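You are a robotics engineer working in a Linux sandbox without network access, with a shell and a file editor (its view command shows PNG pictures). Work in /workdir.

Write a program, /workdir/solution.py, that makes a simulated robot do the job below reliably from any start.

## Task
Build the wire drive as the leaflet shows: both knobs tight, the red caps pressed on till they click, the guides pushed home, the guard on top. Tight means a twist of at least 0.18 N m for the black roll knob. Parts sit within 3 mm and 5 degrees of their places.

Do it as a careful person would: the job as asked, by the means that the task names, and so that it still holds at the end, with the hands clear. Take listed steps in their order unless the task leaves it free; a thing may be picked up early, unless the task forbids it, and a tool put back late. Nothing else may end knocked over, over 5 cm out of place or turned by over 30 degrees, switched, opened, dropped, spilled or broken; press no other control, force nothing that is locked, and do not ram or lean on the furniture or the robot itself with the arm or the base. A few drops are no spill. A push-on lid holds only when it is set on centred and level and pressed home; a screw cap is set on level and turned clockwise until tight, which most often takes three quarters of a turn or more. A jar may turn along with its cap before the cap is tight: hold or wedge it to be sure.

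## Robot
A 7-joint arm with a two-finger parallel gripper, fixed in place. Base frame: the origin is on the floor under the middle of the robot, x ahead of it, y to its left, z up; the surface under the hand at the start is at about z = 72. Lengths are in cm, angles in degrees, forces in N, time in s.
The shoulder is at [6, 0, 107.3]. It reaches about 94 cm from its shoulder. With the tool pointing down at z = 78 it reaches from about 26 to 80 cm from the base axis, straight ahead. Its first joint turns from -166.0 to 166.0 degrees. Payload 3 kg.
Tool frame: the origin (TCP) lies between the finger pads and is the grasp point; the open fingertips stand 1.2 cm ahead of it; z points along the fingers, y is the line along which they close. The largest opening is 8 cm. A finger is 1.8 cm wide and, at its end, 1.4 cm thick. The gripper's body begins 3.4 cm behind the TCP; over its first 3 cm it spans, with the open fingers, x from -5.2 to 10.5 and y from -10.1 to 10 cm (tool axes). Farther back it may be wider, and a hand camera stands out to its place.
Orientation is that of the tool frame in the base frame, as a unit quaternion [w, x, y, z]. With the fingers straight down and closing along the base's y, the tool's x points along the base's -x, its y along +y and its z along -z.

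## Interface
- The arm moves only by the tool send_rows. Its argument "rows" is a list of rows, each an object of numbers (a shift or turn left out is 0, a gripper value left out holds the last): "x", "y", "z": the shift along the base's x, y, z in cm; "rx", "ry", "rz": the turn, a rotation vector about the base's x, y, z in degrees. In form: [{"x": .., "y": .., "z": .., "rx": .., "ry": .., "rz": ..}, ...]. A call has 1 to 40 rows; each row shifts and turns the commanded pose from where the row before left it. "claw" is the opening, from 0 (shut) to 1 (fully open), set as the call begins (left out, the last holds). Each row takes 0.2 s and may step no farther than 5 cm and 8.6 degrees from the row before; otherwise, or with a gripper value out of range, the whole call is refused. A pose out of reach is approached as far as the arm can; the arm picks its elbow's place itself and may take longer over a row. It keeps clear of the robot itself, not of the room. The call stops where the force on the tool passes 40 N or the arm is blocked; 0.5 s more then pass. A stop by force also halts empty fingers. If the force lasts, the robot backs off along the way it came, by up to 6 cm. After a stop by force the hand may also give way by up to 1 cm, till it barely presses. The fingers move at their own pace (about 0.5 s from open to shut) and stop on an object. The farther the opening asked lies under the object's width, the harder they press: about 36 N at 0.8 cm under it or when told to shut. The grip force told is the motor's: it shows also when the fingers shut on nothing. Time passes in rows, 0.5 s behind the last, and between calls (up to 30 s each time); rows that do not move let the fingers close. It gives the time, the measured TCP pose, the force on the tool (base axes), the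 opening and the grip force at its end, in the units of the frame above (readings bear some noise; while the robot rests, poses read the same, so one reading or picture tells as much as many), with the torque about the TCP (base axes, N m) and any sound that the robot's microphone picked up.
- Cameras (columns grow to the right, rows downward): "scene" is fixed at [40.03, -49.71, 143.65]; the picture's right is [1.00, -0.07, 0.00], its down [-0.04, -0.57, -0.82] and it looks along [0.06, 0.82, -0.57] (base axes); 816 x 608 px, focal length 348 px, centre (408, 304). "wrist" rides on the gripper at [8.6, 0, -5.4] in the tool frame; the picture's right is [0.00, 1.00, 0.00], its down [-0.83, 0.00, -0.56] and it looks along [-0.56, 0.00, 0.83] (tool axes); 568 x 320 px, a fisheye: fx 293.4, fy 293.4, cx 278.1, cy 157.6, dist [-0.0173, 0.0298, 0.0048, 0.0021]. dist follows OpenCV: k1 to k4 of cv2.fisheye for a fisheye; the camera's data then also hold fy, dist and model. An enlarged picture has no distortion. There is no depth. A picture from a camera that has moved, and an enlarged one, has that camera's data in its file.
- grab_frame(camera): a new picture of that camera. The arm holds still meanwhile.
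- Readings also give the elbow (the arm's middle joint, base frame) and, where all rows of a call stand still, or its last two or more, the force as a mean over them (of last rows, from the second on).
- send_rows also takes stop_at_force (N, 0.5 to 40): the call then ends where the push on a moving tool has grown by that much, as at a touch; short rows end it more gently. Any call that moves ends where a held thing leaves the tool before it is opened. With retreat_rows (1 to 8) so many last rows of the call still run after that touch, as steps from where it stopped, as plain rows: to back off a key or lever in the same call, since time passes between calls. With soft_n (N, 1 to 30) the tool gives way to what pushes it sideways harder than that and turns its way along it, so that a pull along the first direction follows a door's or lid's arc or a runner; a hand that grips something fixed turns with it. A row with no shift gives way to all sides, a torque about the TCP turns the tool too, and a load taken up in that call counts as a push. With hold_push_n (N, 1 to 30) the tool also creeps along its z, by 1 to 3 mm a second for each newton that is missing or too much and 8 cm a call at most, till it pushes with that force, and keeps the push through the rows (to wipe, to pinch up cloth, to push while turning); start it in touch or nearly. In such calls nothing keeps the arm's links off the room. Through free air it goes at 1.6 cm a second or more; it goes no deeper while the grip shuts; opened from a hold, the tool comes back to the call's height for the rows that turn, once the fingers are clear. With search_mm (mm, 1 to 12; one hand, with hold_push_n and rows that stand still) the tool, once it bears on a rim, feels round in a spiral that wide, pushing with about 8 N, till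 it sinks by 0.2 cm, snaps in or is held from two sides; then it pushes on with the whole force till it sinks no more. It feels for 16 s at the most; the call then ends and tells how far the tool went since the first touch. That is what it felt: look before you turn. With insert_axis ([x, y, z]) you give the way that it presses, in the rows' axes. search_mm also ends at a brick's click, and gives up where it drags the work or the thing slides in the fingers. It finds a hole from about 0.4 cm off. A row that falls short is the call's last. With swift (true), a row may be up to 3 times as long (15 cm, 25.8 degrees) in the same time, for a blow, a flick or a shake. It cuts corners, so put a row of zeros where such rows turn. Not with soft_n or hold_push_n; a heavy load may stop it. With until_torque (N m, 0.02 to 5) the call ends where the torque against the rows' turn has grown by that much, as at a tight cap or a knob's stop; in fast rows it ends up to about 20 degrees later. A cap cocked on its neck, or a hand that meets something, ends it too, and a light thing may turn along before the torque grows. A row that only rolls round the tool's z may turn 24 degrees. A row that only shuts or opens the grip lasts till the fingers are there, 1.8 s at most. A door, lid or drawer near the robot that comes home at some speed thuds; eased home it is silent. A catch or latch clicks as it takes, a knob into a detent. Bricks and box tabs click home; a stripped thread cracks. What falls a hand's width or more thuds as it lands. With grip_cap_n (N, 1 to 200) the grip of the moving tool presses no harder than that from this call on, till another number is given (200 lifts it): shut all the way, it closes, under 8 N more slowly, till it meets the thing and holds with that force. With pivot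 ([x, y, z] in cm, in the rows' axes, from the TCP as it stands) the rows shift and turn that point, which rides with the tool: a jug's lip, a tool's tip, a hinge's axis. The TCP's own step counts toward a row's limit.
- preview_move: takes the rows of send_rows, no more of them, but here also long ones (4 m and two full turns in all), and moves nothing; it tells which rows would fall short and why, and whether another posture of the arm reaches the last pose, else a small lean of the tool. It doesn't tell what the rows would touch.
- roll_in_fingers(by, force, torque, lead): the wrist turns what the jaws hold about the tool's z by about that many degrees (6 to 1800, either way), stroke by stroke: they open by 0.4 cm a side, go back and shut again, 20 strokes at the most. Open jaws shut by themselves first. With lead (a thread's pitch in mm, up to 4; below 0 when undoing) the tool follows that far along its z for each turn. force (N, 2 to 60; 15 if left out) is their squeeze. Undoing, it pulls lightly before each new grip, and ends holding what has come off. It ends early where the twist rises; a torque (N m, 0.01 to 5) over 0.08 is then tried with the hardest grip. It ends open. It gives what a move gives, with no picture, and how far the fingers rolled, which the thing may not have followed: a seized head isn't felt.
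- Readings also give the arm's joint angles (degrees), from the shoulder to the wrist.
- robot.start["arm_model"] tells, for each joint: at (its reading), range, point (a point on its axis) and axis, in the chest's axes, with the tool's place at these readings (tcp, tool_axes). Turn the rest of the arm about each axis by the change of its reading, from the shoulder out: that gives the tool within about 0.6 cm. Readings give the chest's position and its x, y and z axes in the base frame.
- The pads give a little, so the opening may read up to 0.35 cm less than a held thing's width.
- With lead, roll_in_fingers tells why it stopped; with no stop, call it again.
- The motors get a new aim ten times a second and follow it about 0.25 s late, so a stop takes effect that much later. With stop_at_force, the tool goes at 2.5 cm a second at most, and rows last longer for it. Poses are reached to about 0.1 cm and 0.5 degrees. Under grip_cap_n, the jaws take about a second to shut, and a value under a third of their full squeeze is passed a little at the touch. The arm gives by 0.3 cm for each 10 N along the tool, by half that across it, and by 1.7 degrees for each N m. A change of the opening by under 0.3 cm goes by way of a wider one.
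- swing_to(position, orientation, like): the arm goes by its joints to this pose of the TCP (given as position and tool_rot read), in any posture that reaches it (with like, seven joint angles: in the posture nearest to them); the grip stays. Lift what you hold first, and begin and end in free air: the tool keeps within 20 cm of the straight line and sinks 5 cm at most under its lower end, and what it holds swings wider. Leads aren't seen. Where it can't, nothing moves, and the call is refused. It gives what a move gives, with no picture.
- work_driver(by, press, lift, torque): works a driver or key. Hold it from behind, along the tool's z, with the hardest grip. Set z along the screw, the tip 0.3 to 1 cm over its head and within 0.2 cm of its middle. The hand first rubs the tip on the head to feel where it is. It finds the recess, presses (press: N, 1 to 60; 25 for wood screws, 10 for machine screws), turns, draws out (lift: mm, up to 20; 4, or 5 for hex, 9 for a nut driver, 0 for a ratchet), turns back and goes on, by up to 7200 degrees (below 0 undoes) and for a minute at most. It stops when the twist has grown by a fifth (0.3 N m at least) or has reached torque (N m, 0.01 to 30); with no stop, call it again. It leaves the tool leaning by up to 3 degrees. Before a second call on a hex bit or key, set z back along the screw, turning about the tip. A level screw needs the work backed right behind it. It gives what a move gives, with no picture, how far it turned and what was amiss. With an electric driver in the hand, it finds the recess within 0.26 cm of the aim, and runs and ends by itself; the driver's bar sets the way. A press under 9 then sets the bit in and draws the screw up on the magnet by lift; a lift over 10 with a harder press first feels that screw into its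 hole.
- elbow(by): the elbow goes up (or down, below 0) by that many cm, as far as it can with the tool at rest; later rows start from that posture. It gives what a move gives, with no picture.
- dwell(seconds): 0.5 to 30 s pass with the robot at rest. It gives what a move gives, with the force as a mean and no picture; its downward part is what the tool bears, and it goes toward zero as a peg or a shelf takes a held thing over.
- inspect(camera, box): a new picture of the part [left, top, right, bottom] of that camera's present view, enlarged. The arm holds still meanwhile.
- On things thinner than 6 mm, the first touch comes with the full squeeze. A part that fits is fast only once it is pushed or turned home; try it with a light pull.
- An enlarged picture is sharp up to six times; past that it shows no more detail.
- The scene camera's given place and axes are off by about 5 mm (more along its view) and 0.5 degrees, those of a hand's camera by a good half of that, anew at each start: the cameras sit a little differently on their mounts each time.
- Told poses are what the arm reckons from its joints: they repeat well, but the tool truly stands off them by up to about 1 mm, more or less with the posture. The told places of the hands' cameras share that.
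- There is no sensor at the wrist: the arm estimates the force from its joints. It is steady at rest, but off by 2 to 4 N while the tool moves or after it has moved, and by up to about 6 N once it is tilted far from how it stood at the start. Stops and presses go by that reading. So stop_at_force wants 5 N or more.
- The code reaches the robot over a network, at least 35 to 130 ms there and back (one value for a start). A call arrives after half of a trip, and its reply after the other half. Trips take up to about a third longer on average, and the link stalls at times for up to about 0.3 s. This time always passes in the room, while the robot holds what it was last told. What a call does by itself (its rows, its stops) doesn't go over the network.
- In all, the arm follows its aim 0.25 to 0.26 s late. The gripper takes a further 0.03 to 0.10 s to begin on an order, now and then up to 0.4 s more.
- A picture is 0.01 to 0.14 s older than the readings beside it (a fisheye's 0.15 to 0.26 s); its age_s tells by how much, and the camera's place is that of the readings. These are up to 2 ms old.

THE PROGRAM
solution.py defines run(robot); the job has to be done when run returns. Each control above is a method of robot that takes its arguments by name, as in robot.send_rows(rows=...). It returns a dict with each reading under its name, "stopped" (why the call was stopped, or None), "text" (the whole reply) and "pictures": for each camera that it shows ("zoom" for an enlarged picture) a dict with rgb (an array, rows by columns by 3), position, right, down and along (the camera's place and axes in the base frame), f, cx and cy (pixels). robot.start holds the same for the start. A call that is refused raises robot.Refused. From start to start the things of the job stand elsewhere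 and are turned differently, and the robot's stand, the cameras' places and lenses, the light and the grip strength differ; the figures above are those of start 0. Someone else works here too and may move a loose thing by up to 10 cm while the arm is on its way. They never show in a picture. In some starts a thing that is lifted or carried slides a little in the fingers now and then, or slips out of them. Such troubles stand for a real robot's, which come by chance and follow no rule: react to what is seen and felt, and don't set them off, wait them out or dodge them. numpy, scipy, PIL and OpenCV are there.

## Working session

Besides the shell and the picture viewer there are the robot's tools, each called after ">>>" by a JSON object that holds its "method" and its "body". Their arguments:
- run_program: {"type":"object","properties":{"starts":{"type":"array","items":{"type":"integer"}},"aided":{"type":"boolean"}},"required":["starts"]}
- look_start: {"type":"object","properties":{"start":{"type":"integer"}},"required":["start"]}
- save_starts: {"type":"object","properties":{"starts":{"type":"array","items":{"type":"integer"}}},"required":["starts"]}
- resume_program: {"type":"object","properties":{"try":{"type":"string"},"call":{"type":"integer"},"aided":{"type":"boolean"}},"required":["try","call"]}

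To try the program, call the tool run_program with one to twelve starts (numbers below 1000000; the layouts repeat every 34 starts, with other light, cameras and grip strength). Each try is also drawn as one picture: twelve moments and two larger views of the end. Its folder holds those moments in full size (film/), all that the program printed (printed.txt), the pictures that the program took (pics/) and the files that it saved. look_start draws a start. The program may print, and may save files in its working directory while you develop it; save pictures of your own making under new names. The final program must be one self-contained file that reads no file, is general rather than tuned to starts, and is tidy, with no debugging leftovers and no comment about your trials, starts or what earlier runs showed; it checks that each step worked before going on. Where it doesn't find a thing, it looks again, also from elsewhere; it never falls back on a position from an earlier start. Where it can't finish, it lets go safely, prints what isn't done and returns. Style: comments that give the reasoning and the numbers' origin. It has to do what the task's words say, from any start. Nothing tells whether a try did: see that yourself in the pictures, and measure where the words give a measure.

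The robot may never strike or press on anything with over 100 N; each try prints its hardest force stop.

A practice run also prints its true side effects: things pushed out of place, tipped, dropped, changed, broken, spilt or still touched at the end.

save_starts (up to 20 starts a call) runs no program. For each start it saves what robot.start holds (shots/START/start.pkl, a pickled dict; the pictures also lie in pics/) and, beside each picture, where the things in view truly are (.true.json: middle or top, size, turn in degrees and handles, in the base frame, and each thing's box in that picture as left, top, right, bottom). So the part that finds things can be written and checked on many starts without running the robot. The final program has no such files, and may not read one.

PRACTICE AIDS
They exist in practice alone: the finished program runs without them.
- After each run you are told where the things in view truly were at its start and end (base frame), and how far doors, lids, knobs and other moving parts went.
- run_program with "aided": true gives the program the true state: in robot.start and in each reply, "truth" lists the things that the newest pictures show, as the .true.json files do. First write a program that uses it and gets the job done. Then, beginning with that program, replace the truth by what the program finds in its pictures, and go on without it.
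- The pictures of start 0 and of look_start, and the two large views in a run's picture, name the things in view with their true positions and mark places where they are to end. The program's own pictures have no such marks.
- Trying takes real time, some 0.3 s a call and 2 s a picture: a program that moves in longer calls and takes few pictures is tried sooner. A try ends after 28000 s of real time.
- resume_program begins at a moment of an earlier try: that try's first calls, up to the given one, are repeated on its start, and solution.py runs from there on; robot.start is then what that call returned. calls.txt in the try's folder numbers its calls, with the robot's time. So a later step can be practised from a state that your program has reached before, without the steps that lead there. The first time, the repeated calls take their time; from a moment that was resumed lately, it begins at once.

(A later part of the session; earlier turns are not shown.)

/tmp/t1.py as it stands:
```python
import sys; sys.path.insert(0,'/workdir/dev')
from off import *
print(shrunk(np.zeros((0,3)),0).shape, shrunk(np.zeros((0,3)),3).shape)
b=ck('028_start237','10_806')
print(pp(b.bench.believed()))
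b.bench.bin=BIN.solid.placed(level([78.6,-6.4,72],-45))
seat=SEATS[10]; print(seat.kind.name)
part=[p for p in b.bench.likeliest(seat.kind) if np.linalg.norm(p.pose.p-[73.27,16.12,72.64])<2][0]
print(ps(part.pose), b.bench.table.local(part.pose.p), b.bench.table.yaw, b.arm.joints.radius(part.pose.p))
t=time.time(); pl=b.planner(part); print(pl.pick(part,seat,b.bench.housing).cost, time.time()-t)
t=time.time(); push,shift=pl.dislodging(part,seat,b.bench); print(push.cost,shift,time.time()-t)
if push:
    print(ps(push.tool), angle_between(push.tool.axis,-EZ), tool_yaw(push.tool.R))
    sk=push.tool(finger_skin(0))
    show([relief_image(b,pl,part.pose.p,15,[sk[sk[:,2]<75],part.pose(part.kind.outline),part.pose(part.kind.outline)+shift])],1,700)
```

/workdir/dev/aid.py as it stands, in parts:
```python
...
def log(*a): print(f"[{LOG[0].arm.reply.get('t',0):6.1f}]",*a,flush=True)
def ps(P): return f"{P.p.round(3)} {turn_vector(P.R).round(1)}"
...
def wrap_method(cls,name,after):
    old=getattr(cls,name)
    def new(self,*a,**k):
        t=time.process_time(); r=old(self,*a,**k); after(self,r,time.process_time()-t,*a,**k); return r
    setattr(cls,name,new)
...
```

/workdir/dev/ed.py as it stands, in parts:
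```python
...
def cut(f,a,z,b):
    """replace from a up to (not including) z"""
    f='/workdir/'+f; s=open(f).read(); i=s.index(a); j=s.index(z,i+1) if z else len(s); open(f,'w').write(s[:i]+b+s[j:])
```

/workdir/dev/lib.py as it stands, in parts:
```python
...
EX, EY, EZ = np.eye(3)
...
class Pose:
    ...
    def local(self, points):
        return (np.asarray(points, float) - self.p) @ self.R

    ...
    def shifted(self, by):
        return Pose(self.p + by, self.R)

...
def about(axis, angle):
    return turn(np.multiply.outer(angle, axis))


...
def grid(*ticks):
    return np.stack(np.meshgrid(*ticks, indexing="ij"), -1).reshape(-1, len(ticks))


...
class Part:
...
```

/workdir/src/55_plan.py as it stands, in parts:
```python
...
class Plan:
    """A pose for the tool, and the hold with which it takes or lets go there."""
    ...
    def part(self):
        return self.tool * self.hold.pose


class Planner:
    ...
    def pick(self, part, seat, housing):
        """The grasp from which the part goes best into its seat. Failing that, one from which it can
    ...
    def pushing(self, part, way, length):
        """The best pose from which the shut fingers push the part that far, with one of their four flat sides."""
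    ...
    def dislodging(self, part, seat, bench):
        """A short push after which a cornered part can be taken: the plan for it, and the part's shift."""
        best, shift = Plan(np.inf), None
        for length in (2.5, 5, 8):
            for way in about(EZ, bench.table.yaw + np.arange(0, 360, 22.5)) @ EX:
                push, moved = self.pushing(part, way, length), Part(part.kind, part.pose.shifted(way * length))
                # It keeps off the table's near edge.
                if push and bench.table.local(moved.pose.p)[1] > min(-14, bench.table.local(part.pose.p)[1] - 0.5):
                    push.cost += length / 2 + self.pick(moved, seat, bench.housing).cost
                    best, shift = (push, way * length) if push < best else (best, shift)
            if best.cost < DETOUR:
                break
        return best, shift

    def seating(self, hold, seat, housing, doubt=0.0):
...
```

```bash
cd /workdir && export OMP_NUM_THREADS=1 OPENBLAS_NUM_THREADS=1 && cat > /tmp/e.py <<'E'
from ed import *
cut('src/55_plan.py', '''        best, shift = Plan(np.inf), None
        for length in (2.5, 5, 8):''','''        return best, shift
''','''        best, shift, v = Plan(np.inf), None, bench.table.local(part.pose.p)[1]
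        for length, angle in grid((2.5, 5, 8), np.arange(0, 360, 22.5)):
            way = about(EZ, bench.table.yaw + angle) @ EX
            push, moved = self.pushing(part, way, length), Part(part.kind, part.pose.shifted(way * length))
            if push and bench.table.local(moved.pose.p)[1] > min(-14, v - 0.5):     # not on to the table's near edge
                push.cost += length / 10 + self.pick(moved, seat, bench.housing).cost
                best, shift = (push, way * length) if push < best else (best, shift)
''')
E
PYTHONPATH=$PYTHONPATH:/workdir/dev python3 /tmp/e.py; cat >> dev/aid.py <<'E'
wrap_method(Planner,'dislodging',lambda b,r,dt,*a:log('  DISLODGE',round(r[0].cost,2),r[1],r[0] and ps(r[0].tool),f'{dt:.1f}s'))
wrap_method(Handler,'dislodge',lambda b,r,dt,part,seat:log('  dislodged',r,part.pose.p))
E
dev/build.sh dev/aid.py; python3 /tmp/t1.py; awk 'length>120' src/*.py; cat src/80_assemble.py src/90_run.py
```

```text
(0, 3) (0, 3)
[('redcap', 0.82, [73.37, 16.06, 72.64], 0), ('whiguide', 0.9, [34.7, 52.15, 73.95], 90), ('braguide', 0.74, [56.77, 6.05, 73.95], 90), ('ambguard', 0.75, [64.98, 13.89, 75.06], 2)]
red axle cap
[73.367 16.063 72.637] [ 0. -0.  0.] [27.084 14.446  0.637] -45.00000000000002 69.23325217258284
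inf 1.0322937965393066
8.427478582389117 [-5.657  5.657  0.   ] 10.325896263122559
[75.594 15.109 73.399] [166.3 -68.9   0. ] 0.00011459347208369784 -225.00000000000006


# ---------------------------------------------------------------------------
# Fitting parts to the housing
# ---------------------------------------------------------------------------

ATTEMPTS = 20
# Places tried round the measured one: along the camera's view, where that is the less sure, and across it.
HOPS = [(0, 0), (0.08, 0), (-0.08, 0), (0, 0.06), (0, -0.06), (0, 0), (0.16, 0), (-0.16, 0), (0, 0.13), (0, -0.13),
        (0.25, 0), (-0.25, 0)]
PUSH = 13               # N; a cap clicks at 10
PITCH = 0.1             # of the knobs' thread
THREAD = 6 * 360        # degrees from the first touch to the seat
FEEL = 72               # degrees over which the twist is felt
TIGHT = 0.18            # N m
CLUTCH = 36             # N of grip at most; the pads slip on a knob at about 0.009 N m for each N
SCREW_HEIGHT = 4.55     # of the TCP over the plate: the pads on the knob's head, the fingers' backs clear of the pins


class Builder(Handler):
    def __init__(self, robot):
        super().__init__(robot)
        self.mishaps = Setback, robot.Refused, ValueError       # the last: a fit or a plan with nothing to go on
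        self.way_out = np.zeros(3)      # the shift that frees a part that is on its way in
        self.placed = None              # a part that has been let go in its seat, till it is seen to be home
        self.fast = False               # whether the hand has felt that part to be home, clicked or tight
        self.friction = None            # the twist that the wrist reads while the present knob runs freely

    def line_up(self, place, gap, radius):
        """Measures housing and part in one picture. Gives the tool pose that has the part at that place in it."""
        view = self.arm.picture(self.arm.pose(self.hold.pose.p) - gap / 2 * (self.bench.housing * place).axis, radius)
        held, before = self.measure_hold(view), self.bench.housing
        if not self.measure_housing(view, self.hold.solid.placed(self.arm.pose), narrow=radius < 8):
            self.go(self.arm.aim.shifted(EZ * 6))
            self.find_housing()
        if not alike(before, self.bench.housing, 1.0, 3):
            raise Setback("the housing has moved")
        if held < 0.4:
            raise Setback("it does not sit in the fingers as it should")
        return self.bench.housing * place * self.hold.pose.inverse()

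    def proud(self, seat):
        """How far the held part still stands out of its seat."""
        return (self.bench.housing * seat.pose).local(self.arm.pose(self.hold.pose.p))[2]

    def enter(self, seat, tool):
        """Slides the held part in as far as the tool pose has it. Where it is held up, it tries next to that."""
        arm, hold, home = self.arm, self.hold, self.bench.housing * seat.pose
        kind, goal, across = seat.kind, tool * hold.pose, tool.R[:, 1]
        left = home.local(goal.p)[2]
        # A knob stops where its thread begins. A cap is left above its catch, which would latch it too high.
        depth = 0.35 if kind is CAP else max(left, 0.1)
        enough = seat.rim - 0.28 if kind in (KNOB, CAP) else min(left + 0.35, seat.rim - 0.2)
        for ahead, aside in HOPS:
            hop = ahead * np.cross(across, home.axis) + aside * across
            rim = goal.shifted(hop + home.axis * (seat.rim + 0.2 - left)) * hold.pose.inverse()
            if angle_between(rim.axis, tool.axis) > 6:
                raise Setback("it has tipped in the fingers")
            self.approach(rim, force=10)
            arm.trim(rim, hold.pose(-EZ * kind.half_height), home.axis)
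            deep = arm.aim.shifted(home.axis * (depth - self.proud(seat)))
            self.approach(deep, step=0.2)
            if arm.reply["stopped"]:        # the push may have made it slide between the pads
                self.measure_hold(arm.picture(arm.pose(hold.pose.p), kind.reach + 1))
            if self.proud(seat) < enough:
                return
            arm.move(arm.aim.shifted(home.axis * 0.4))
        raise Setback("it does not go in")

    def twist(self):
        """The mean torque against turning on slowly. Single readings scatter by 0.08 N m."""
        torques = []
        for _ in range(12):
            self.arm.roll(-FEEL / 12)
            torques.append(self.arm.reply["moment"][2])
        return np.mean(torques)

    def start_thread(self, planner):
        """The first stroke on a knob keeps the hand as it holds it, and presses a little for the thread to catch."""
        arm = self.arm
        centre = arm.pose(self.hold.pose.p)
        ahead = planner.sweep(self.over_knob(centre))[0]
        arm.follow([level(centre - EZ * 0.1 * angle / ahead, angle) * arm.aim.shifted(-centre)
                    for angle in np.linspace(0, ahead, int(-ahead / 7) + 2)[1:]])
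        return centre, -ahead

    def over_knob(self, centre):
        return Pose([*centre[:2], self.bench.housing.p[2] + SCREW_HEIGHT], tool_axes(tool_yaw(self.arm.aim.R)))

    def screw(self, planner, centre, turned):
        """Turns the knob on in strokes till the pads slip on it, as a clutch would. True if they did."""
        arm, width = self.arm, KNOB.width
        arm.set_opening(width + 0.5)
        self.go(self.over_knob(centre))
        ahead, back = planner.sweep(arm.aim)
        end, short_of_end, twists = spun(self.over_knob(centre), -ahead), -ahead, []
        # The twist is felt early on, for the joint's own friction, and again once the knob can be down.
        # Two strokes that slip with a quarter to spare will do; a weak grip gets four.
        while turned < 2 * THREAD and len(twists) < (2 if twists and np.mean(twists) > 1.25 * TIGHT else 4):
            stroke = FEEL if twists else back - ahead       # on a knob that is down, a fast stroke jerks the hand
            arm.roll(stroke - short_of_end)
            self.go(spun(end, -stroke))
            if abs(arm.set_opening(0, grip_cap_n=CLUTCH) - width) > 0.3:
                twists = []
                break
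            turned, short_of_end = turned + stroke, 0
            feel = self.friction is None or turned > THREAD + 60
            arm.roll(feel * FEEL - stroke, PITCH * stroke / 360 * (turned < THREAD))
            if self.friction is None:
                self.friction = self.twist()
            elif feel:
                twist = self.twist() - self.friction
                twists = twists + [twist] if twist > 0.55 * TIGHT else []
            arm.set_opening(width + 0.5)
            self.go(self.over_knob(centre))
        arm.set_opening(width + 0.5, grip_cap_n=200)
        if len(twists) > 1:
            print(f"{KNOB.name}: tightened to about {np.mean(twists):.2f} N m")
        return len(twists) > 1

    def install(self, planner, seat, plan):
        """Brings the held part into its seat and lets go of it there."""
        arm, kind = self.arm, seat.kind
        place = self.bench.housing.inverse() * plan.part
        left = seat.pose.local(place.p)[2]
        out = plan.part.axis * (seat.run + 0.4 - left)
        self.travel(planner, plan.tool.shifted(out + EZ * LOOK_HEIGHT))
        tool = self.line_up(place, 6, max(9, kind.reach + 1))
        if not alike(tool, plan.tool, 1.2, 6):
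            raise Setback("it has shifted in the fingers")
        self.go(tool.shifted(out + EZ * 1.5))
        self.go(tool.shifted(out), step=0.75, settle=1)
        tool = self.line_up(place, 2, min(11, kind.reach + 3.5))
        self.way_out, arm.heard = out, ""
        self.enter(seat, tool)
        self.fast, self.friction = False, None
        if kind in GUIDES and left < 0.1:
            self.approach(arm.aim.shifted(-0.8 * plan.part.axis), force=PUSH, step=0.1)
            self.fast = bool(arm.reply["stopped"]) and self.proud(seat) < 0.2
        self.way_out = np.zeros(3)
        self.placed = Part(kind, arm.pose * self.hold.pose)
        self.bench.loose.append(self.placed)
        if kind is KNOB:
            begun = self.start_thread(planner)
            self.hold = None        # the stud has it now
            self.fast = self.screw(planner, *begun)
        else:
            self.release()
        self.withdraw()

    def withdraw(self, **options):
        self.go(self.arm.aim.shifted(EZ * 2), step=1.0)
        self.go(self.arm.aim.shifted(EZ * 4), settle=1, **options)

    def secure(self, seat):
        """Looks whether the placed part is home. If not, it presses or tightens it and looks again."""
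        bench, kind, part = self.bench, seat.kind, self.placed
        for tries in range(3):
            pose, agreement = self.inspect_seat(seat)
            seen, proud = agreement > FAIR, pose.p[2]
            flush = agreement > 0.6 and proud < 0.15 and angle_between(pose.axis, EZ) < 3.5
            # Touch will do where the picture is unclear, as white on white is; but a washer is too thin to be felt.
            home = self.fast and (proud < 0.28 if seen else kind is not WASHER) or flush and kind not in (KNOB, CAP)
            if agreement > SURE:
                part.pose = bench.housing * seat.pose * pose
            # A knob that stands 0.5 cm proud has not caught its thread.
            if home or tries == 2 or kind is KNOB and not (seen and proud < 0.5):
                break
            self.fast = self.tighten(seat, proud) if kind is KNOB else self.press(seat)
        self.placed = None
        if not home:
            raise Setback("it is not home")
        bench.loose = [other for other in bench.loose if other is not part]
        bench.done.append(seat)

    def tighten(self, seat, proud):
        """Goes back to a knob that is on its thread."""
        centre = (self.bench.housing * seat.pose).p
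        tool = Pose(self.over_knob(centre).p, self.planner(self.placed).pressing(seat, self.bench.housing, 2)[0].tool.R)
        self.travel(self.planner(), tool.shifted(EZ * 3), KNOB.width + PICK_PLAY)
        if self.approach(tool) > 0.3:
            raise Setback("the fingers met something")
        tight = self.screw(self.planner(self.placed), centre, THREAD - 360 * proud / PITCH)
        self.withdraw()
        return tight

    def press(self, seat):
        """Presses the placed part home with the fingertips. True if they felt it there, and a cap has clicked."""
        arm, home = self.arm, self.bench.housing * seat.pose
        left = max(0.0, home.local(self.placed.pose.p)[2])
        plan, opening = self.planner(self.placed).pressing(seat, self.bench.housing, left + 0.6)
        if not plan:
            return False
        # A guide that is only part of the way in droops, and jams unless the push begins by lifting its head.
        sag, give = (0.5 * left, 0.03) if seat.kind in GUIDES else (0.0, 0.06)
        clear = plan.tool.shifted(home.axis * (left + 0.6) - EZ * sag)
        self.travel(self.planner(), clear.shifted(EZ * LOOK_HEIGHT), opening)
        self.approach(clear, step=1.0)
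        if sag > 0.15:
            self.approach(clear.shifted(home.axis * -0.5), PUSH, step=0.25)
            self.approach(plan.tool.shifted(home.axis * 0.6 * left), PUSH, step=0.15)
        for force in (PUSH, 1.5 * PUSH, 2 * PUSH):
            self.approach(plan.tool.shifted(-home.axis * give * force), force, step=0.1)
            proud = (arm.pose.p - plan.tool.p) @ home.axis
            fast = -0.25 < proud < 0.3 and (seat.kind is not CAP or "snap" in arm.heard or force == 2 * PUSH)
            if fast or proud < -0.25:
                break
        self.go(plan.tool.shifted(home.axis * (max(proud, 0) + 0.5)), step=0.5)
        self.withdraw(claw=0.6)
        return fast

    def inspect_seat(self, seat):
        """The part's pose in its seat's frame as a picture shows it, and how well."""
        kind = seat.kind
        view = self.arm.picture((self.bench.housing * seat.pose).p, min(11, kind.reach + 3.5))
        self.measure_housing(view, seat.solid.placed(self.bench.housing), narrow=True)
        home, screens = self.bench.housing * seat.pose, self.bench.drive
        lifts = np.outer(np.arange(-0.1, seat.run, 0.05), home.axis)
        starts = [spun(home, spin) for spin in ((0, 15, 30) if kind is KNOB else (0,))]
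        starts += [start.shifted(lifts[rate_shifts(kind.shape, start, view, lifts, 0.04, screens).argmax()])
                   for start in starts]
        spread, reaches = np.r_[0.04 + 0.2 * abs(home.axis), 2, 2, 3], [0.15, 0.1, 0.05, 0.04]
        pose, agreement = best_fit(fit(kind.shape, start, [view], spread, reaches, screens) for start in starts)
        return home.inverse() * pose, agreement

    def recover(self):
        """Gets the hand up and out after a setback, and lets go of a part that it no longer holds properly."""
        arm = self.arm
        if self.hold and arm.opening > 0.2:
            arm.move(arm.aim.shifted(self.way_out), step=0.5, stop_at_force=15)
        self.way_out = np.zeros(3)
        arm.move(arm.aim.shifted(EZ * np.clip(PLATE_TOP + 11 - arm.aim.p[2], 0, 8)), step=1.5, stop_at_force=20)
        if self.slipped:
            self.let_go()

    def attempt(self, seat):
        """Takes a part if the hand is empty, and fits it, or puts it down to be taken in a better way."""
        if self.setbacks:
            self.recover()
        if self.bench.housing is None:
            self.survey()
        if self.bumped:
            self.bumped = False
            self.find_housing()
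        if self.placed:
            self.face(self.planner(), (self.bench.housing * seat.pose).p, [17, 21, 26])
        else:
            if self.hold and self.hold.setbacks > 2:
                self.let_go()
            if not self.hold:
                self.take(*self.choose(seat))
            planner = self.planner()
            plan = planner.seating(self.hold, seat, self.bench.housing)
            if not plan or self.hold.setbacks > 1:
                return self.put_down(planner, seat)
            self.install(planner, seat, plan)
        return self.secure(seat)

    def build(self, seat):
        """True once the seat holds its part."""
        for _ in range(ATTEMPTS):
            try:
                self.attempt(seat)
                self.setbacks = 0
            except self.mishaps as reason:
                print(f"{seat.kind.name}: {reason}; trying again")
                self.setbacks += 1
                if self.hold:
                    self.hold.setbacks += 1
            if seat in self.bench.done:
                return True
        return False

    def retire(self):
        """Ends with nothing in the hand, and the hand clear of everything."""
        try:
            self.recover()
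            if self.hold:
                self.let_go()
                self.recover()
            self.go(self.arm.aim.shifted(EZ * np.clip(PLATE_TOP + 20 - self.arm.aim.p[2], 0, 12)))
        except self.mishaps as reason:
            print(f"could not get clear: {reason}")


def run(robot):
    builder = Builder(robot)
    # Each step covers or crowds those before it, so the work ends at the first that fails.
    for seat in SEATS:
        if not builder.build(seat):
            break
    builder.retire()
    left = [seat.kind.name for seat in SEATS if seat not in builder.bench.done]
    print("Not fitted: " + ", ".join(left) if left else "The wire drive is built.")
```

>>> {"method": "run_program", "body": {"starts": [271,305,225,259,240,241,246,248,252,258,262,265]}}

```text
start 271: the program ran to its end; ended at 1015 s after 756 calls; force stops 1, the hardest at 40 N; side effects: none; picture: runs/029_start271/film.png
truly, at the start (base frame, cm): wire drive housing middle [45.8, 24.5, 78.1], turned -40.0 degrees; brass thrust washer middle [19.6, 38.5, 74.2], turned -47.0 degrees; blue drive roll middle [33.0, 35.2, 73.8], turned -61.0 degrees; black pressure roll middle [43.2, 3.2, 72.6], turned 149.0 degrees; brass thrust washer middle [25.4, 32.4, 74.2], turned -47.0 degrees; blue drive roll middle [42.1, 51.5, 73.2], turned -14.0 degrees; black pressure roll middle [40.6, 10.6, 72.6], turned -49.0 degrees; white inlet guide middle [34.5, 52.1, 73.9], turned 43.0 degrees; brass outlet guide middle [57.2, 6.0, 73.9], turned -134.0 degrees; brass guide block middle [13.9, 36.4, 73.9], turned 158.0 degrees; amber guard middle [64.9, 13.8, 75.2], turned -44.0 degrees; black roll knob middle [25.6, 21.1, 73.4], turned -159.0 degrees; red axle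 cap middle [73.3, 16.1, 72.7], turned 57.0 degrees; black roll knob middle [27.9, 44.0, 74.6], turned 2.0 degrees; red axle cap middle [52.2, 0.4, 73.9], turned 75.0 degrees; guard board middle [60.0, 8.7, 73.1], turned -44.0 degrees
truly, at the end (base frame, cm): wire drive housing middle [45.6, 24.4, 78.1], turned -41.0 degrees; blue drive roll middle [39.8, 22.9, 79.2], turned 78.0 degrees; black pressure roll middle [42.5, 26.0, 79.2], turned 143.0 degrees; blue drive roll middle [44.9, 18.5, 79.2], turned 138.0 degrees; black pressure roll middle [47.6, 21.5, 79.2], turned -82.0 degrees; white inlet guide middle [38.2, 27.0, 79.2], turned 117.0 degrees; brass outlet guide middle [49.2, 17.4, 79.2], turned -146.0 degrees; brass guide block middle [43.7, 22.2, 79.1], turned 139.0 degrees; amber guard middle [43.8, 22.2, 84.4], turned -41.0 degrees; black roll knob middle [39.8, 22.9, 81.2], turned -84.0 degrees; red axle cap middle [47.6, 21.5, 80.5], turned -170.0 degrees; black roll knob middle [44.9, 18.4, 81.2], turned 41.0 degrees; red axle cap middle [42.5, 26.0, 80.7], turned 81.0 degrees; guard board middle [60.0, 8.7, 73.1], turned -44.0 degrees; roll board middle [29.8, 42.4, 73.3], turned -47.0 degrees; wire drive leaflet middle [70.0, 48.8, 85.3], turned -42.0 degrees
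                                                                                                                                                                                                                                                                                                                                                                                                                                                                                                                                                                                                                                                                                                                                                                                                                                                                                                                                                                                                                                                                                                                                                                                                                                                                                                                                                                                                                                                                                                                                                                                                                                                                                                                                                                                                                                                                                                                                                                                                                                                                                                                                                                                                                                                                                                                                                                                                                                                                                                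                                                                                   
END 14 done; []

start 305: the program ran to its end; ended at 1022 s after 733 calls; force stops 0; side effects: none; picture: runs/029_start305/film.png
truly, at the start (base frame, cm): wire drive housing middle [45.8, 24.5, 78.1], turned -40.0 degrees; brass thrust washer middle [19.6, 38.5, 74.2], turned -47.0 degrees; blue drive roll middle [33.0, 35.2, 73.8], turned -61.0 degrees; black pressure roll middle [43.2, 3.2, 72.6], turned 149.0 degrees; brass thrust washer middle [25.4, 32.4, 74.2], turned -47.0 degrees; blue drive roll middle [42.1, 51.5, 73.2], turned -14.0 degrees; black pressure roll middle [40.6, 10.6, 72.6], turned -49.0 degrees; white inlet guide middle [34.5, 52.1, 73.9], turned 43.0 degrees; brass outlet guide middle [57.2, 6.0, 73.9], turned -134.0 degrees; brass guide block middle [13.9, 36.4, 73.9], turned 158.0 degrees; amber guard middle [64.9, 13.8, 75.2], turned -44.0 degrees; black roll knob middle [25.6, 21.1, 73.4], turned -159.0 degrees; red axle cap middle [73.3, 16.1, 72.7], turned 57.0 degrees; black roll knob middle [27.9, 44.0, 74.6], turned 2.0 degrees; red axle cap middle [52.2, 0.4, 73.9], turned 75.0 degrees; roll board middle [29.8, 42.3, 73.3], turned -47.0 degrees
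truly, at the end (base frame, cm): wire drive housing middle [45.6, 24.3, 78.1], turned -41.0 degrees; blue drive roll middle [39.8, 22.9, 79.2], turned -41.0 degrees; black pressure roll middle [42.5, 25.9, 79.2], turned 143.0 degrees; blue drive roll middle [45.0, 18.4, 79.2], turned -101.0 degrees; black pressure roll middle [47.6, 21.4, 79.2], turned -76.0 degrees; white inlet guide middle [38.3, 27.0, 79.2], turned 66.0 degrees; brass outlet guide middle [49.2, 17.4, 79.2], turned -163.0 degrees; brass guide block middle [43.8, 22.2, 79.1], turned 139.0 degrees; amber guard middle [43.7, 22.2, 84.4], turned -41.0 degrees; black roll knob middle [39.8, 22.9, 81.2], turned -89.0 degrees; red axle cap middle [47.6, 21.4, 80.5], turned -178.0 degrees; black roll knob middle [44.9, 18.4, 81.2], turned -43.0 degrees; red axle cap middle [42.5, 25.9, 80.5], turned 79.0 degrees; guard board middle [60.0, 8.8, 73.1], turned -44.0 degrees; roll board middle [29.8, 42.3, 73.3], turned -47.0 degrees; wire drive leaflet middle [70.0, 48.8, 85.3], turned -42.0 degrees
                                                                                                                                                                                                                                                                                                                                                                                                                                                                                                                                                                                                                                                                                                                                                                                                                                                                                                                                                                                                                                                                                                                                                                                                                                                                                                                                                                           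                                                                                                                                                                                                                                                                                                                                                                                                                                                                                                                                                                                                                                                                                                                                                                                                                                                                                                                                                                                                                                                                                                        
END 14 done; [(11, 'the hand did not get there'), (11, 'it was not found'), (11, 'the hand did not get there')]

start 225: the program ran to its end; ended at 814 s after 602 calls; force stops 0; side effects: none; picture: runs/029_start225/film.png
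truly, at the start (base frame, cm): wire drive housing middle [54.8, 20.9, 78.1], turned -45.0 degrees; brass thrust washer middle [26.7, 30.6, 74.2], turned -45.0 degrees; blue drive roll middle [49.6, 45.5, 72.6], turned -28.0 degrees; black pressure roll middle [42.6, 8.9, 72.6], turned 40.0 degrees; brass thrust washer middle [32.7, 24.6, 74.2], turned -45.0 degrees; blue drive roll middle [54.2, 39.6, 72.6], turned 123.0 degrees; black pressure roll middle [62.7, -9.2, 73.5], turned 167.0 degrees; white inlet guide middle [41.2, 44.5, 73.9], turned 45.0 degrees; brass outlet guide middle [67.2, 1.2, 73.9], turned -138.0 degrees; brass guide block middle [32.4, 41.3, 75.1], turned 151.0 degrees; amber guard middle [75.5, 8.3, 75.2], turned -48.0 degrees; black roll knob middle [24.8, 22.6, 73.4], turned 13.0 degrees; red axle cap middle [61.7, 12.2, 72.7], turned 172.0 degrees; black roll knob middle [46.0, 32.4, 74.6], turned 109.0 degrees; red axle cap middle [52.3, -2.4, 72.7], turned 123.0 degrees; roll board middle [36.8, 34.7, 73.3], turned -45.0 degrees
truly, at the end (base frame, cm): wire drive housing middle [54.6, 20.8, 78.1], turned -47.0 degrees; blue drive roll middle [48.6, 19.9, 79.2], turned 72.0 degrees; black pressure roll middle [51.6, 22.6, 79.2], turned 8.0 degrees; blue drive roll middle [53.3, 14.9, 79.2], turned -107.0 degrees; black pressure roll middle [56.2, 17.7, 79.2], turned -166.0 degrees; white inlet guide middle [47.5, 24.1, 79.2], turned -155.0 degrees; brass outlet guide middle [57.4, 13.4, 79.2], turned -155.0 degrees; brass guide block middle [52.4, 18.8, 79.1], turned 133.0 degrees; amber guard middle [52.5, 18.8, 84.4], turned -47.0 degrees; black roll knob middle [48.6, 19.9, 81.2], turned 47.0 degrees; red axle cap middle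 [56.2, 17.7, 80.5], turned -173.0 degrees; black roll knob middle [53.3, 14.9, 81.2], turned -131.0 degrees; red axle cap middle [51.6, 22.7, 80.5], turned 98.0 degrees; roll board middle [36.8, 34.7, 73.3], turned -45.0 degrees; guard board middle [70.3, 3.7, 73.1], turned -48.0 degrees; wire drive leaflet middle [76.2, 42.4, 85.3], turned -54.0 degrees
                                                                                                                                                                                                                                                                                                                                                                                                                                                                                                                                                                                                                                                                                                                                                                                                                                                                                                                                                                                                                                                                                                                                                                                                                                                                                                                                                                                                                                                                                                                                                                                                                                                                                                                                                                                                                                                                                                                                                                                                                                                                                                                          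                                                                                                                                                                                                                                                                                                                                                                                                                                                         
END 14 done; []

start 259: the program ran to its end; ended at 869 s after 681 calls; force stops 0; side effects: none; picture: runs/029_start259/film.png
truly, at the start (base frame, cm): wire drive housing middle [54.8, 20.9, 78.1], turned -45.0 degrees; brass thrust washer middle [26.7, 30.5, 74.2], turned -45.0 degrees; blue drive roll middle [49.6, 45.5, 72.6], turned -28.0 degrees; black pressure roll middle [42.6, 8.9, 72.6], turned 40.0 degrees; brass thrust washer middle [32.7, 24.6, 74.2], turned -45.0 degrees; blue drive roll middle [54.2, 39.6, 72.6], turned 123.0 degrees; black pressure roll middle [62.7, -9.2, 73.5], turned 167.0 degrees; white inlet guide middle [41.2, 44.5, 73.9], turned 45.0 degrees; brass outlet guide middle [67.2, 1.2, 73.9], turned -138.0 degrees; brass guide block middle [32.4, 41.3, 75.1], turned 151.0 degrees; amber guard middle [75.5, 8.3, 75.2], turned -48.0 degrees; black roll knob middle [24.8, 22.6, 73.4], turned 13.0 degrees; red axle cap middle [61.7, 12.2, 72.7], turned 172.0 degrees; black roll knob middle [46.0, 32.4, 74.6], turned 109.0 degrees; red axle cap middle [52.3, -2.4, 72.7], turned 123.0 degrees
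truly, at the end (base frame, cm): wire drive housing middle [54.7, 20.8, 78.1], turned -46.0 degrees; blue drive roll middle [53.5, 14.9, 79.2], turned 74.0 degrees; black pressure roll middle [51.7, 22.6, 79.2], turned 20.0 degrees; blue drive roll middle [48.8, 19.8, 79.2], turned 74.0 degrees; black pressure roll middle [56.4, 17.7, 79.2], turned -161.0 degrees; white inlet guide middle [47.5, 24.0, 79.2], turned 59.0 degrees; brass outlet guide middle [57.6, 13.5, 79.2], turned -156.0 degrees; brass guide block middle [52.6, 18.8, 79.1], turned 134.0 degrees; amber guard middle [52.6, 18.8, 84.4], turned -46.0 degrees; black roll knob middle [48.8, 19.8, 81.2], turned 39.0 degrees; red axle cap middle [56.4, 17.7, 80.5], turned 79.0 degrees; black roll knob middle [53.5, 14.9, 81.2], turned 51.0 degrees; red axle cap middle [51.7, 22.7, 80.7], turned 105.0 degrees; roll board middle [36.8, 34.6, 73.3], turned -45.0 degrees; guard board middle [70.3, 3.7, 73.1], turned -48.0 degrees; wire drive leaflet middle [76.2, 42.4, 85.3], turned -54.0 degrees
                                                                                                                                                                                                                                                                                                                                                                                                                                                                                                                                                                                                                                                                                                                                                                                                                                                                                                                                                                                                                                                                                                                                                                                                                                                                                                                                                                                 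                                                                                                                                                                                                                                                                                                                                                                                                                                                                                                                                                                                                                                                                                                                                                                                                                                                                                                                                                                                                                                                                                              
END 14 done; [(2, 'it slipped in the fingers'), (2, 'it slipped in the fingers'), (3, 'it slipped in the fingers')]

start 240: the program ran to its end; ended at 1024 s after 730 calls; force stops 0; side effects: none; picture: runs/029_start240/film.png
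truly, at the start (base frame, cm): wire drive housing middle [53.6, 22.1, 78.1], turned -46.0 degrees; brass thrust washer middle [21.4, 34.3, 74.2], turned -48.0 degrees; blue drive roll middle [39.3, 17.1, 72.6], turned 117.0 degrees; black pressure roll middle [43.8, 5.6, 72.6], turned 100.0 degrees; brass thrust washer middle [27.1, 28.1, 74.2], turned -48.0 degrees; blue drive roll middle [60.3, 35.0, 72.6], turned -47.0 degrees; black pressure roll middle [54.2, -5.9, 72.6], turned -80.0 degrees; white inlet guide middle [36.5, 47.5, 73.9], turned 42.0 degrees; brass outlet guide middle [62.2, 3.7, 73.9], turned -135.0 degrees; brass guide block middle [42.8, 56.6, 73.9], turned 59.0 degrees; amber guard middle [70.0, 11.3, 75.2], turned -45.0 degrees; black roll knob middle [42.7, 37.2, 74.6], turned -19.0 degrees; red axle cap middle [58.1, -11.6, 72.7], turned -140.0 degrees; black roll knob middle [31.9, 21.4, 73.3], turned -139.0 degrees; red axle cap middle [48.6, 7.6, 72.7], turned 37.0 degrees; guard board middle [65.1, 6.4, 73.1], turned -45.0 degrees
truly, at the end (base frame, cm): wire drive housing middle [53.4, 21.9, 78.1], turned -48.0 degrees; blue drive roll middle [52.0, 16.1, 79.2], turned -108.0 degrees; black pressure roll middle [55.0, 18.8, 79.2], turned 87.0 degrees; blue drive roll middle [47.4, 21.1, 79.2], turned -109.0 degrees; black pressure roll middle [50.4, 23.8, 79.2], turned -74.0 degrees; white inlet guide middle [46.4, 25.4, 79.2], turned 64.0 degrees; brass outlet guide middle [56.1, 14.5, 79.2], turned -172.0 degrees; brass guide block middle [51.2, 19.9, 79.1], turned 132.0 degrees; amber guard middle [51.2, 19.9, 84.4], turned -48.0 degrees; black roll knob middle [52.0, 16.1, 81.2], turned -8.0 degrees; red axle cap middle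 [50.5, 23.9, 80.7], turned -138.0 degrees; black roll knob middle [47.4, 21.1, 81.2], turned 149.0 degrees; red axle cap middle [55.0, 18.8, 80.7], turned -91.0 degrees; guard board middle [65.1, 6.4, 73.1], turned -45.0 degrees; roll board middle [31.7, 37.9, 73.3], turned -48.0 degrees; wire drive leaflet middle [70.8, 49.7, 85.3], turned -44.0 degrees
                                                                                                                                                                                                                                                                                                                                                                                                                                                                                                                                                                                                                                                                                                                                                                                                                                                                                                                                                                                                                                                                                                                                                                                                                                                                                                                                                                                                                                                                                                                                                                                                                                                                                                                                                                                                                                                                                                                                                                                                                                                                                                                          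                                                                                                                                                                                                                                                                                                                                                                                                                      
END 14 done; [(3, 'it has tipped in the fingers')]

start 241: the program ran to its end; ended at 973 s after 775 calls; force stops 0; side effects: none; picture: runs/029_start241/film.png
truly, at the start (base frame, cm): wire drive housing middle [19.6, 57.2, 78.1], turned -24.0 degrees; brass thrust washer middle [-11.9, 40.6, 74.2], turned 1.0 degrees; blue drive roll middle [-17.4, 42.4, 73.3], turned -26.0 degrees; black pressure roll middle [33.7, 37.2, 73.8], turned 167.0 degrees; brass thrust washer middle [-3.5, 40.7, 74.2], turned 1.0 degrees; blue drive roll middle [-0.9, 55.7, 73.8], turned 91.0 degrees; black pressure roll middle [34.7, 66.8, 72.6], turned -95.0 degrees; white inlet guide middle [-11.7, 60.7, 73.9], turned 90.0 degrees; brass outlet guide middle [41.4, 46.6, 73.9], turned -90.0 degrees; brass guide block middle [15.5, 38.2, 73.9], turned 69.0 degrees; amber guard middle [41.5, 57.5, 75.2], turned 0.0 degrees; black roll knob middle [-5.3, 49.5, 74.6], turned -168.0 degrees; red axle cap middle [19.6, 41.2, 72.7], turned -126.0 degrees; black roll knob middle [-1.2, 33.4, 73.2], turned -180.0 degrees; red axle cap middle [42.0, 37.7, 73.9], turned 149.0 degrees; guard board middle [41.5, 50.5, 73.1], turned 0.0 degrees
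truly, at the end (base frame, cm): wire drive housing middle [19.5, 56.9, 78.1], turned -25.0 degrees; blue drive roll middle [20.5, 51.0, 79.2], turned -26.0 degrees; black pressure roll middle [16.1, 57.6, 79.2], turned 176.0 degrees; blue drive roll middle [14.4, 53.9, 79.2], turned 34.0 degrees; black pressure roll middle [22.2, 54.7, 79.2], turned -175.0 degrees; white inlet guide middle [11.7, 57.4, 79.2], turned -132.0 degrees; brass outlet guide middle [24.9, 51.2, 79.2], turned -131.0 degrees; brass guide block middle [18.3, 54.3, 79.1], turned 154.0 degrees; amber guard middle [18.4, 54.3, 84.4], turned -25.0 degrees; black roll knob middle [14.4, 53.9, 81.2], turned -166.0 degrees; red axle cap middle [22.2, 54.7, 80.7], turned -42.0 degrees; black roll knob middle [20.5, 51.0, 81.2], turned -63.0 degrees; red axle cap middle [16.1, 57.6, 80.5], turned 99.0 degrees; guard board middle [41.5, 50.5, 73.1], turned 0.0 degrees; wire drive leaflet middle [22.3, 84.4, 85.3], turned 9.0 degrees; roll board middle [-7.8, 50.7, 73.3], turned 1.0 degrees
                                                                                                                                                                                                                                                                                                                                                                                                                                                                                                                                                                                                                                                                                                                                                                                                                                                                                                                                                                                                                                                                                                                                                                                                                                                                                                                                                                               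                                                                                                                                                                                                                                                                                                                                                                                                                                                                                                                                                                                                                                                                                                                                                                                                                                                                                                                                                                                                                                                                                                                                                                                                    
END 14 done; []

start 246: the program ran to its end; ended at 930 s after 654 calls; force stops 0; side effects: none; picture: runs/029_start246/film.png
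truly, at the start (base frame, cm): wire drive housing middle [25.3, 54.6, 78.1], turned 0.0 degrees; brass thrust washer middle [-2.7, 40.5, 74.2], turned 0.0 degrees; blue drive roll middle [-6.6, 53.3, 73.8], turned -57.0 degrees; black pressure roll middle [34.5, 36.0, 72.6], turned -170.0 degrees; brass thrust washer middle [5.7, 40.5, 74.2], turned 0.0 degrees; blue drive roll middle [5.6, 57.1, 73.8], turned -177.0 degrees; black pressure roll middle [39.1, 46.4, 73.8], turned -49.0 degrees; white inlet guide middle [-2.3, 60.6, 73.9], turned 90.0 degrees; brass outlet guide middle [46.4, 46.6, 73.9], turned -90.0 degrees; brass guide block middle [12.1, 36.6, 73.9], turned 178.0 degrees; amber guard middle [46.5, 57.5, 75.2], turned 0.0 degrees; black roll knob middle [0.0, 56.4, 74.6], turned -76.0 degrees; red axle cap middle [55.5, 35.3, 72.9], turned 20.0 degrees; black roll knob middle [12.5, 62.9, 73.4], turned -5.0 degrees; red axle cap middle [46.7, 32.9, 72.7], turned -84.0 degrees; roll board middle [1.5, 50.5, 73.3], turned 0.0 degrees
truly, at the end (base frame, cm): wire drive housing middle [25.3, 54.5, 78.1], turned -2.0 degrees; blue drive roll middle [28.5, 49.5, 79.2], turned -2.0 degrees; black pressure roll middle [28.7, 53.5, 79.2], turned 164.0 degrees; blue drive roll middle [21.8, 49.7, 79.2], turned -122.0 degrees; black pressure roll middle [21.9, 53.7, 79.2], turned -90.0 degrees; white inlet guide middle [17.9, 51.8, 79.2], turned -180.0 degrees; brass outlet guide middle [32.5, 51.4, 79.2], turned -107.0 degrees; brass guide block middle [25.2, 51.6, 79.1], turned 178.0 degrees; amber guard middle [25.2, 51.6, 84.4], turned -2.0 degrees; black roll knob middle [21.8, 49.7, 81.2], turned -81.0 degrees; red axle cap middle [21.9, 53.7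, 80.5], turned 42.0 degrees; black roll knob middle [28.6, 49.5, 81.2], turned -49.0 degrees; red axle cap middle [28.7, 53.5, 80.5], turned -102.0 degrees; guard board middle [46.5, 50.5, 73.1], turned 0.0 degrees; roll board middle [1.5, 50.5, 73.3], turned 0.0 degrees; wire drive leaflet middle [36.9, 80.1, 85.3], turned 6.0 degrees
                                                                                                                                                                                                                                                                                                                                                                                                                                                                                                                                                                                                                                                                                                                                                                                                                                                                                                                                                                                                                                                                                                                                                                                                                                                                                                                                                                                                                                                                                                                                                                                                                                                                                                                                                                                                                                                                                                                                                                                                                                                                                                                                             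                                                                                                                                                                                                                                                                                                                                                                        
END 14 done; [(5, 'the fingers missed it'), (8, 'it slipped in the fingers')]

start 248: the program ran to its end; ended at 1056 s after 761 calls; force stops 0; side effects: none; picture: runs/029_start248/film.png
truly, at the start (base frame, cm): wire drive housing middle [14.3, 59.2, 78.1], turned -11.0 degrees; brass thrust washer middle [-12.7, 50.5, 74.2], turned 0.0 degrees; blue drive roll middle [-8.2, 64.1, 73.8], turned -38.0 degrees; black pressure roll middle [25.3, 76.9, 72.6], turned 8.0 degrees; brass thrust washer middle [-4.3, 50.5, 74.2], turned 0.0 degrees; blue drive roll middle [-17.4, 76.5, 72.6], turned 72.0 degrees; black pressure roll middle [36.9, 47.0, 73.5], turned 178.0 degrees; white inlet guide middle [-12.3, 70.6, 73.9], turned 90.0 degrees; brass outlet guide middle [37.0, 57.1, 73.9], turned -92.0 degrees; brass guide block middle [0.6, 46.0, 73.9], turned -171.0 degrees; amber guard middle [37.6, 68.0, 75.2], turned -2.0 degrees; black roll knob middle [4.3, 49.8, 73.3], turned 87.0 degrees; red axle cap middle [26.5, 45.7, 72.7], turned -75.0 degrees; black roll knob middle [12.0, 76.2, 73.4], turned 121.0 degrees; red axle cap middle [42.9, 43.6, 72.7], turned 70.0 degrees
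truly, at the end (base frame, cm): wire drive housing middle [14.3, 59.1, 78.1], turned -12.0 degrees; blue drive roll middle [16.6, 53.6, 79.2], turned -12.0 degrees; black pressure roll middle [10.8, 58.9, 79.2], turned -38.0 degrees; blue drive roll middle [10.0, 55.0, 79.2], turned 48.0 degrees; black pressure roll middle [17.5, 57.6, 79.2], turned 167.0 degrees; white inlet guide middle [6.6, 57.7, 79.2], turned 93.0 degrees; brass outlet guide middle [20.9, 54.8, 79.2], turned 176.0 degrees; brass guide block middle [13.7, 56.3, 79.1], turned 168.0 degrees; amber guard middle [13.7, 56.3, 84.4], turned -12.0 degrees; black roll knob middle [16.6, 53.6, 81.2], turned 164.0 degrees; red axle cap middle [17.5, 57.6, 80.5], turned 42.0 degrees; black roll knob middle [10.0, 55.0, 81.2], turned 148.0 degrees; red axle cap middle [10.8, 59.0, 80.5], turned 147.0 degrees; roll board middle [-8.5, 60.5, 73.3], turned 0.0 degrees; guard board middle [37.3, 61.0, 73.1], turned -2.0 degrees; wire drive leaflet middle [12.8, 95.4, 85.3], turned -13.0 degrees
                                                                                                                                                                                                                                                                                                                                                                                                                                                                                                                                                                                                                                                                                                                                                                                                                                                                                                                                                                                                                                                                                                                                                                                                                                                                                                                                                                                  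                                                                                                                                                                                                                                                                                                                                                                                                                                                                                                                                                                                                                                                                                                                                                                                                                                                                                                                                                                                                                                                                                                                                       
END 14 done; [(5, 'it is no longer there'), (6, 'the fingers missed it')]

start 252: the program ran to its end; ended at 955 s after 750 calls; force stops 0; side effects: none; picture: runs/029_start252/film.png
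truly, at the start (base frame, cm): wire drive housing middle [30.7, 59.1, 78.1], turned 2.0 degrees; brass thrust washer middle [3.8, 43.5, 74.2], turned 1.0 degrees; blue drive roll middle [-1.7, 53.0, 73.4], turned -119.0 degrees; black pressure roll middle [37.2, 40.5, 72.6], turned -60.0 degrees; brass thrust washer middle [12.2, 43.7, 74.2], turned 1.0 degrees; blue drive roll middle [16.8, 69.2, 72.6], turned -122.0 degrees; black pressure roll middle [52.6, 43.7, 73.8], turned 129.0 degrees; white inlet guide middle [3.7, 63.6, 73.9], turned 91.0 degrees; brass outlet guide middle [52.3, 51.4, 73.9], turned -90.0 degrees; brass guide block middle [15.8, 58.3, 75.1], turned -79.0 degrees; amber guard middle [52.4, 62.3, 75.2], turned 0.0 degrees; black roll knob middle [28.5, 45.6, 73.4], turned -63.0 degrees; red axle cap middle [48.9, 70.9, 72.7], turned 143.0 degrees; black roll knob middle [4.9, 71.3, 73.3], turned -2.0 degrees; red axle cap middle [47.2, 38.4, 72.7], turned 4.0 degrees
truly, at the end (base frame, cm): wire drive housing middle [30.6, 59.1, 78.1], turned 1.0 degrees; blue drive roll middle [34.1, 54.2, 79.2], turned -119.0 degrees; black pressure roll middle [34.0, 58.3, 79.2], turned -43.0 degrees; blue drive roll middle [27.3, 54.1, 79.2], turned -59.0 degrees; black pressure roll middle [27.2, 58.1, 79.2], turned -170.0 degrees; white inlet guide middle [23.4, 56.0, 79.2], turned -114.0 degrees; brass outlet guide middle [38.0, 56.3, 79.2], turned -115.0 degrees; brass guide block middle [30.7, 56.2, 79.1], turned 1.0 degrees; amber guard middle [30.7, 56.2, 84.4], turned 1.0 degrees; black roll knob middle [34.1, 54.2, 81.2], turned -24.0 degrees; red axle cap middle [34.1, 58.3, 80.5], turned 159.0 degrees; black roll knob middle [27.3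, 54.1, 81.2], turned 116.0 degrees; red axle cap middle [27.3, 58.1, 80.5], turned -14.0 degrees; guard board middle [52.4, 55.3, 73.1], turned 0.0 degrees; roll board middle [7.8, 53.6, 73.3], turned 1.0 degrees; wire drive leaflet middle [23.8, 85.7, 85.3], turned 0.0 degrees
                                                                                                                                                                                                                                                                                                                                                                                                                                                                                                                                                                                                                                                                                                                                                                                                                                                                                                                                                                                                                                                                                                                                                                                                                                                                                                                                                                                                                                                                                                                                                                                                                                                                                                                                                                                                                                                                                                                                                                                                                                                                                                                                                                                                        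                                                                                                                                                                                                                                                                                                                                                                           
END 14 done; []

start 258: the program ran to its end; ended at 785 s after 610 calls; force stops 0; side effects: none; picture: runs/029_start258/film.png
truly, at the start (base frame, cm): wire drive housing middle [29.4, 62.3, 78.1], turned 14.0 degrees; brass thrust washer middle [2.3, 45.5, 74.2], turned 0.0 degrees; blue drive roll middle [26.0, 44.6, 72.6], turned -36.0 degrees; black pressure roll middle [47.7, 43.5, 73.8], turned 94.0 degrees; brass thrust washer middle [10.7, 45.5, 74.2], turned 0.0 degrees; blue drive roll middle [16.9, 43.1, 73.2], turned -70.0 degrees; black pressure roll middle [57.7, 47.8, 74.0], turned 56.0 degrees; white inlet guide middle [2.7, 65.6, 73.9], turned 90.0 degrees; brass outlet guide middle [50.1, 52.5, 73.9], turned -89.0 degrees; brass guide block middle [1.3, 59.7, 75.1], turned 146.0 degrees; amber guard middle [50.0, 63.4, 75.2], turned 1.0 degrees; black roll knob middle [3.2, 71.7, 73.4], turned 173.0 degrees; red axle cap middle [48.0, 72.7, 72.7], turned -97.0 degrees; black roll knob middle [13.9, 61.6, 74.6], turned -34.0 degrees; red axle cap middle [40.8, 43.0, 72.7], turned -49.0 degrees; roll board middle [6.5, 55.5, 73.3], turned 0.0 degrees
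truly, at the end (base frame, cm): wire drive housing middle [29.5, 62.2, 78.1], turned 13.0 degrees; blue drive roll middle [27.3, 56.6, 79.2], turned 13.0 degrees; black pressure roll middle [26.4, 60.6, 79.2], turned 103.0 degrees; blue drive roll middle [33.9, 58.1, 79.2], turned -47.0 degrees; black pressure roll middle [33.0, 62.1, 79.2], turned 164.0 degrees; white inlet guide middle [23.1, 57.7, 79.2], turned 118.0 degrees; brass outlet guide middle [37.3, 61.0, 79.2], turned -93.0 degrees; brass guide block middle [30.2, 59.3, 79.1], turned -167.0 degrees; amber guard middle [30.1, 59.3, 84.4], turned 13.0 degrees; black roll knob middle [33.9, 58.1, 81.2], turned -161.0 degrees; red axle cap middle [26.4, 60.6, 80.5], turned -82.0 degrees; black roll knob middle [27.3, 56.6, 81.2], turned 141.0 degrees; red axle cap middle [33.0, 62.1, 80.5], turned 164.0 degrees; wire drive leaflet middle [21.3, 85.6, 85.3], turned 2.0 degrees; guard board middle [50.1, 56.4, 73.1], turned 1.0 degrees; roll board middle [6.5, 55.5, 73.3], turned 0.0 degrees
                                                                                                                                                                                                                                                                                                                                                                                                                                                                                                                                                                                                                                                                                                                                                                                                                                                                                                                                                                                                                                                                                                                                                                                                                                                                                                                                                                                   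                                                                                                                                                                                                                                                                                                                                                                                                                                                                                                                                                                                                                                                                                                                                                                                                                                                                                                                                                                                                                                                                                                                                                                                                
END 14 done; []

start 262: the program ran to its end; ended at 868 s after 661 calls; force stops 0; side effects: none; picture: runs/029_start262/film.png
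truly, at the start (base frame, cm): wire drive housing middle [19.5, 71.7, 78.1], turned -176.0 degrees; brass thrust washer middle [-7.7, 55.5, 74.2], turned 0.0 degrees; blue drive roll middle [13.0, 52.5, 72.6], turned -5.0 degrees; black pressure roll middle [22.5, 56.6, 72.6], turned -73.0 degrees; brass thrust washer middle [0.7, 55.5, 74.2], turned 0.0 degrees; blue drive roll middle [-6.6, 50.1, 73.2], turned 112.0 degrees; black pressure roll middle [44.1, 48.7, 72.6], turned 123.0 degrees; white inlet guide middle [-7.3, 75.6, 73.9], turned 90.0 degrees; brass outlet guide middle [41.0, 65.0, 73.9], turned -81.0 degrees; brass guide block middle [6.5, 62.6, 73.9], turned -146.0 degrees; amber guard middle [39.5, 75.9, 75.2], turned 8.0 degrees; black roll knob middle [4.8, 82.7, 73.4], turned 134.0 degrees; red axle cap middle [17.5, 51.8, 72.7], turned 102.0 degrees; black roll knob middle [6.9, 48.7, 73.4], turned -132.0 degrees; red axle cap middle [33.7, 62.0, 73.9], turned 14.0 degrees; guard board middle [40.6, 68.9, 73.1], turned 8.0 degrees
truly, at the end (base frame, cm): wire drive housing middle [19.5, 71.7, 78.1], turned -177.0 degrees; blue drive roll middle [15.8, 76.4, 79.2], turned 124.0 degrees; black pressure roll middle [22.8, 72.8, 79.2], turned -105.0 degrees; blue drive roll middle [22.6, 76.8, 79.2], turned -177.0 degrees; black pressure roll middle [16.1, 72.4, 79.2], turned 156.0 degrees; white inlet guide middle [26.6, 75.0, 79.2], turned -72.0 degrees; brass outlet guide middle [12.0, 74.2, 79.2], turned 78.0 degrees; brass guide block middle [19.3, 74.6, 79.1], turned 4.0 degrees; amber guard middle [19.3, 74.6, 84.4], turned 4.0 degrees; black roll knob middle [15.8, 76.4, 81.2], turned 164.0 degrees; red axle cap middle [16.0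, 72.4, 80.7], turned 109.0 degrees; black roll knob middle [22.6, 76.8, 81.2], turned -118.0 degrees; red axle cap middle [22.8, 72.8, 80.7], turned -12.0 degrees; wire drive leaflet middle [22.5, 100.2, 85.3], turned -8.0 degrees; guard board middle [40.6, 68.9, 73.1], turned 8.0 degrees; roll board middle [-3.5, 65.5, 73.3], turned 0.0 degrees
                                                                                                                                                                                                                                                                                                                                                                                                                                                                                                                                                                                                                                                                                                                                                                                                                                                                                                                                                                                                                                                                                                                                                                                                                                                                                                                                                                                                                                                                                                                                                                                                                                                                                                                                                                                                                                                                                                                                                                                                                                                                                                                                   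                                                                                                                                                                                                                                                                                                                                                                                  
END 14 done; [(0, 'it slipped in the fingers'), (3, 'it is no longer there')]

start 265: the program ran to its end; ended at 969 s after 749 calls; force stops 0; side effects: none; picture: runs/029_start265/film.png
truly, at the start (base frame, cm): wire drive housing middle [14.0, 53.5, 78.1], turned 0.0 degrees; brass thrust washer middle [-12.7, 40.5, 74.2], turned 0.0 degrees; blue drive roll middle [-18.7, 40.0, 73.2], turned -3.0 degrees; black pressure roll middle [26.9, 45.4, 73.4], turned 116.0 degrees; brass thrust washer middle [-4.3, 40.5, 74.2], turned 0.0 degrees; blue drive roll middle [-10.0, 47.0, 74.0], turned -89.0 degrees; black pressure roll middle [21.9, 34.3, 72.6], turned 32.0 degrees; white inlet guide middle [-12.3, 60.6, 73.9], turned 90.0 degrees; brass outlet guide middle [36.4, 46.6, 73.9], turned -90.0 degrees; brass guide block middle [18.4, 65.7, 73.9], turned -70.0 degrees; amber guard middle [36.5, 57.5, 75.2], turned 0.0 degrees; black roll knob middle [1.7, 51.8, 73.4], turned -69.0 degrees; red axle cap middle [25.3, 40.4, 72.7], turned -175.0 degrees; black roll knob middle [-10.3, 68.1, 73.4], turned -96.0 degrees; red axle cap middle [45.8, 48.5, 72.9], turned -88.0 degrees
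truly, at the end (base frame, cm): wire drive housing middle [14.0, 53.4, 78.1], turned -1.0 degrees; blue drive roll middle [10.5, 48.5, 79.2], turned -1.0 degrees; black pressure roll middle [17.4, 52.5, 79.2], turned 51.0 degrees; blue drive roll middle [17.3, 48.4, 79.2], turned 119.0 degrees; black pressure roll middle [10.6, 52.6, 79.2], turned 18.0 degrees; white inlet guide middle [6.6, 50.7, 79.2], turned 103.0 degrees; brass outlet guide middle [21.3, 50.4, 79.2], turned -106.0 degrees; brass guide block middle [13.9, 50.5, 79.1], turned -1.0 degrees; amber guard middle [14.0, 50.5, 84.4], turned -1.0 degrees; black roll knob middle [17.3, 48.4, 81.2], turned -108.0 degrees; red axle cap middle [17.4, 52.5, 80.5], turned 137.0 degrees; black roll knob middle [10.5, 48.5, 81.2], turned -93.0 degrees; red axle cap middle [10.6, 52.6, 80.5], turned -62.0 degrees; roll board middle [-8.5, 50.5, 73.3], turned 0.0 degrees; guard board middle [36.5, 50.5, 73.1], turned 0.0 degrees; wire drive leaflet middle [20.9, 80.3, 85.3], turned 3.0 degrees
                                                                                                                                                                                                                                                                                                                                                                                                                                                                                                                                                                                                                                                                                                                                                                                                                                                                                                                                                                                                                                                                                                                                                                                                                                                                                                                                                                                      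                                                                                                                                                                                                                                                                                                                                                                                                                                                                                                                                                                                                                                                                                                                                                                                                                                                                                                                                                                                                                                                                                                                                                                                             
END 14 done; []
```

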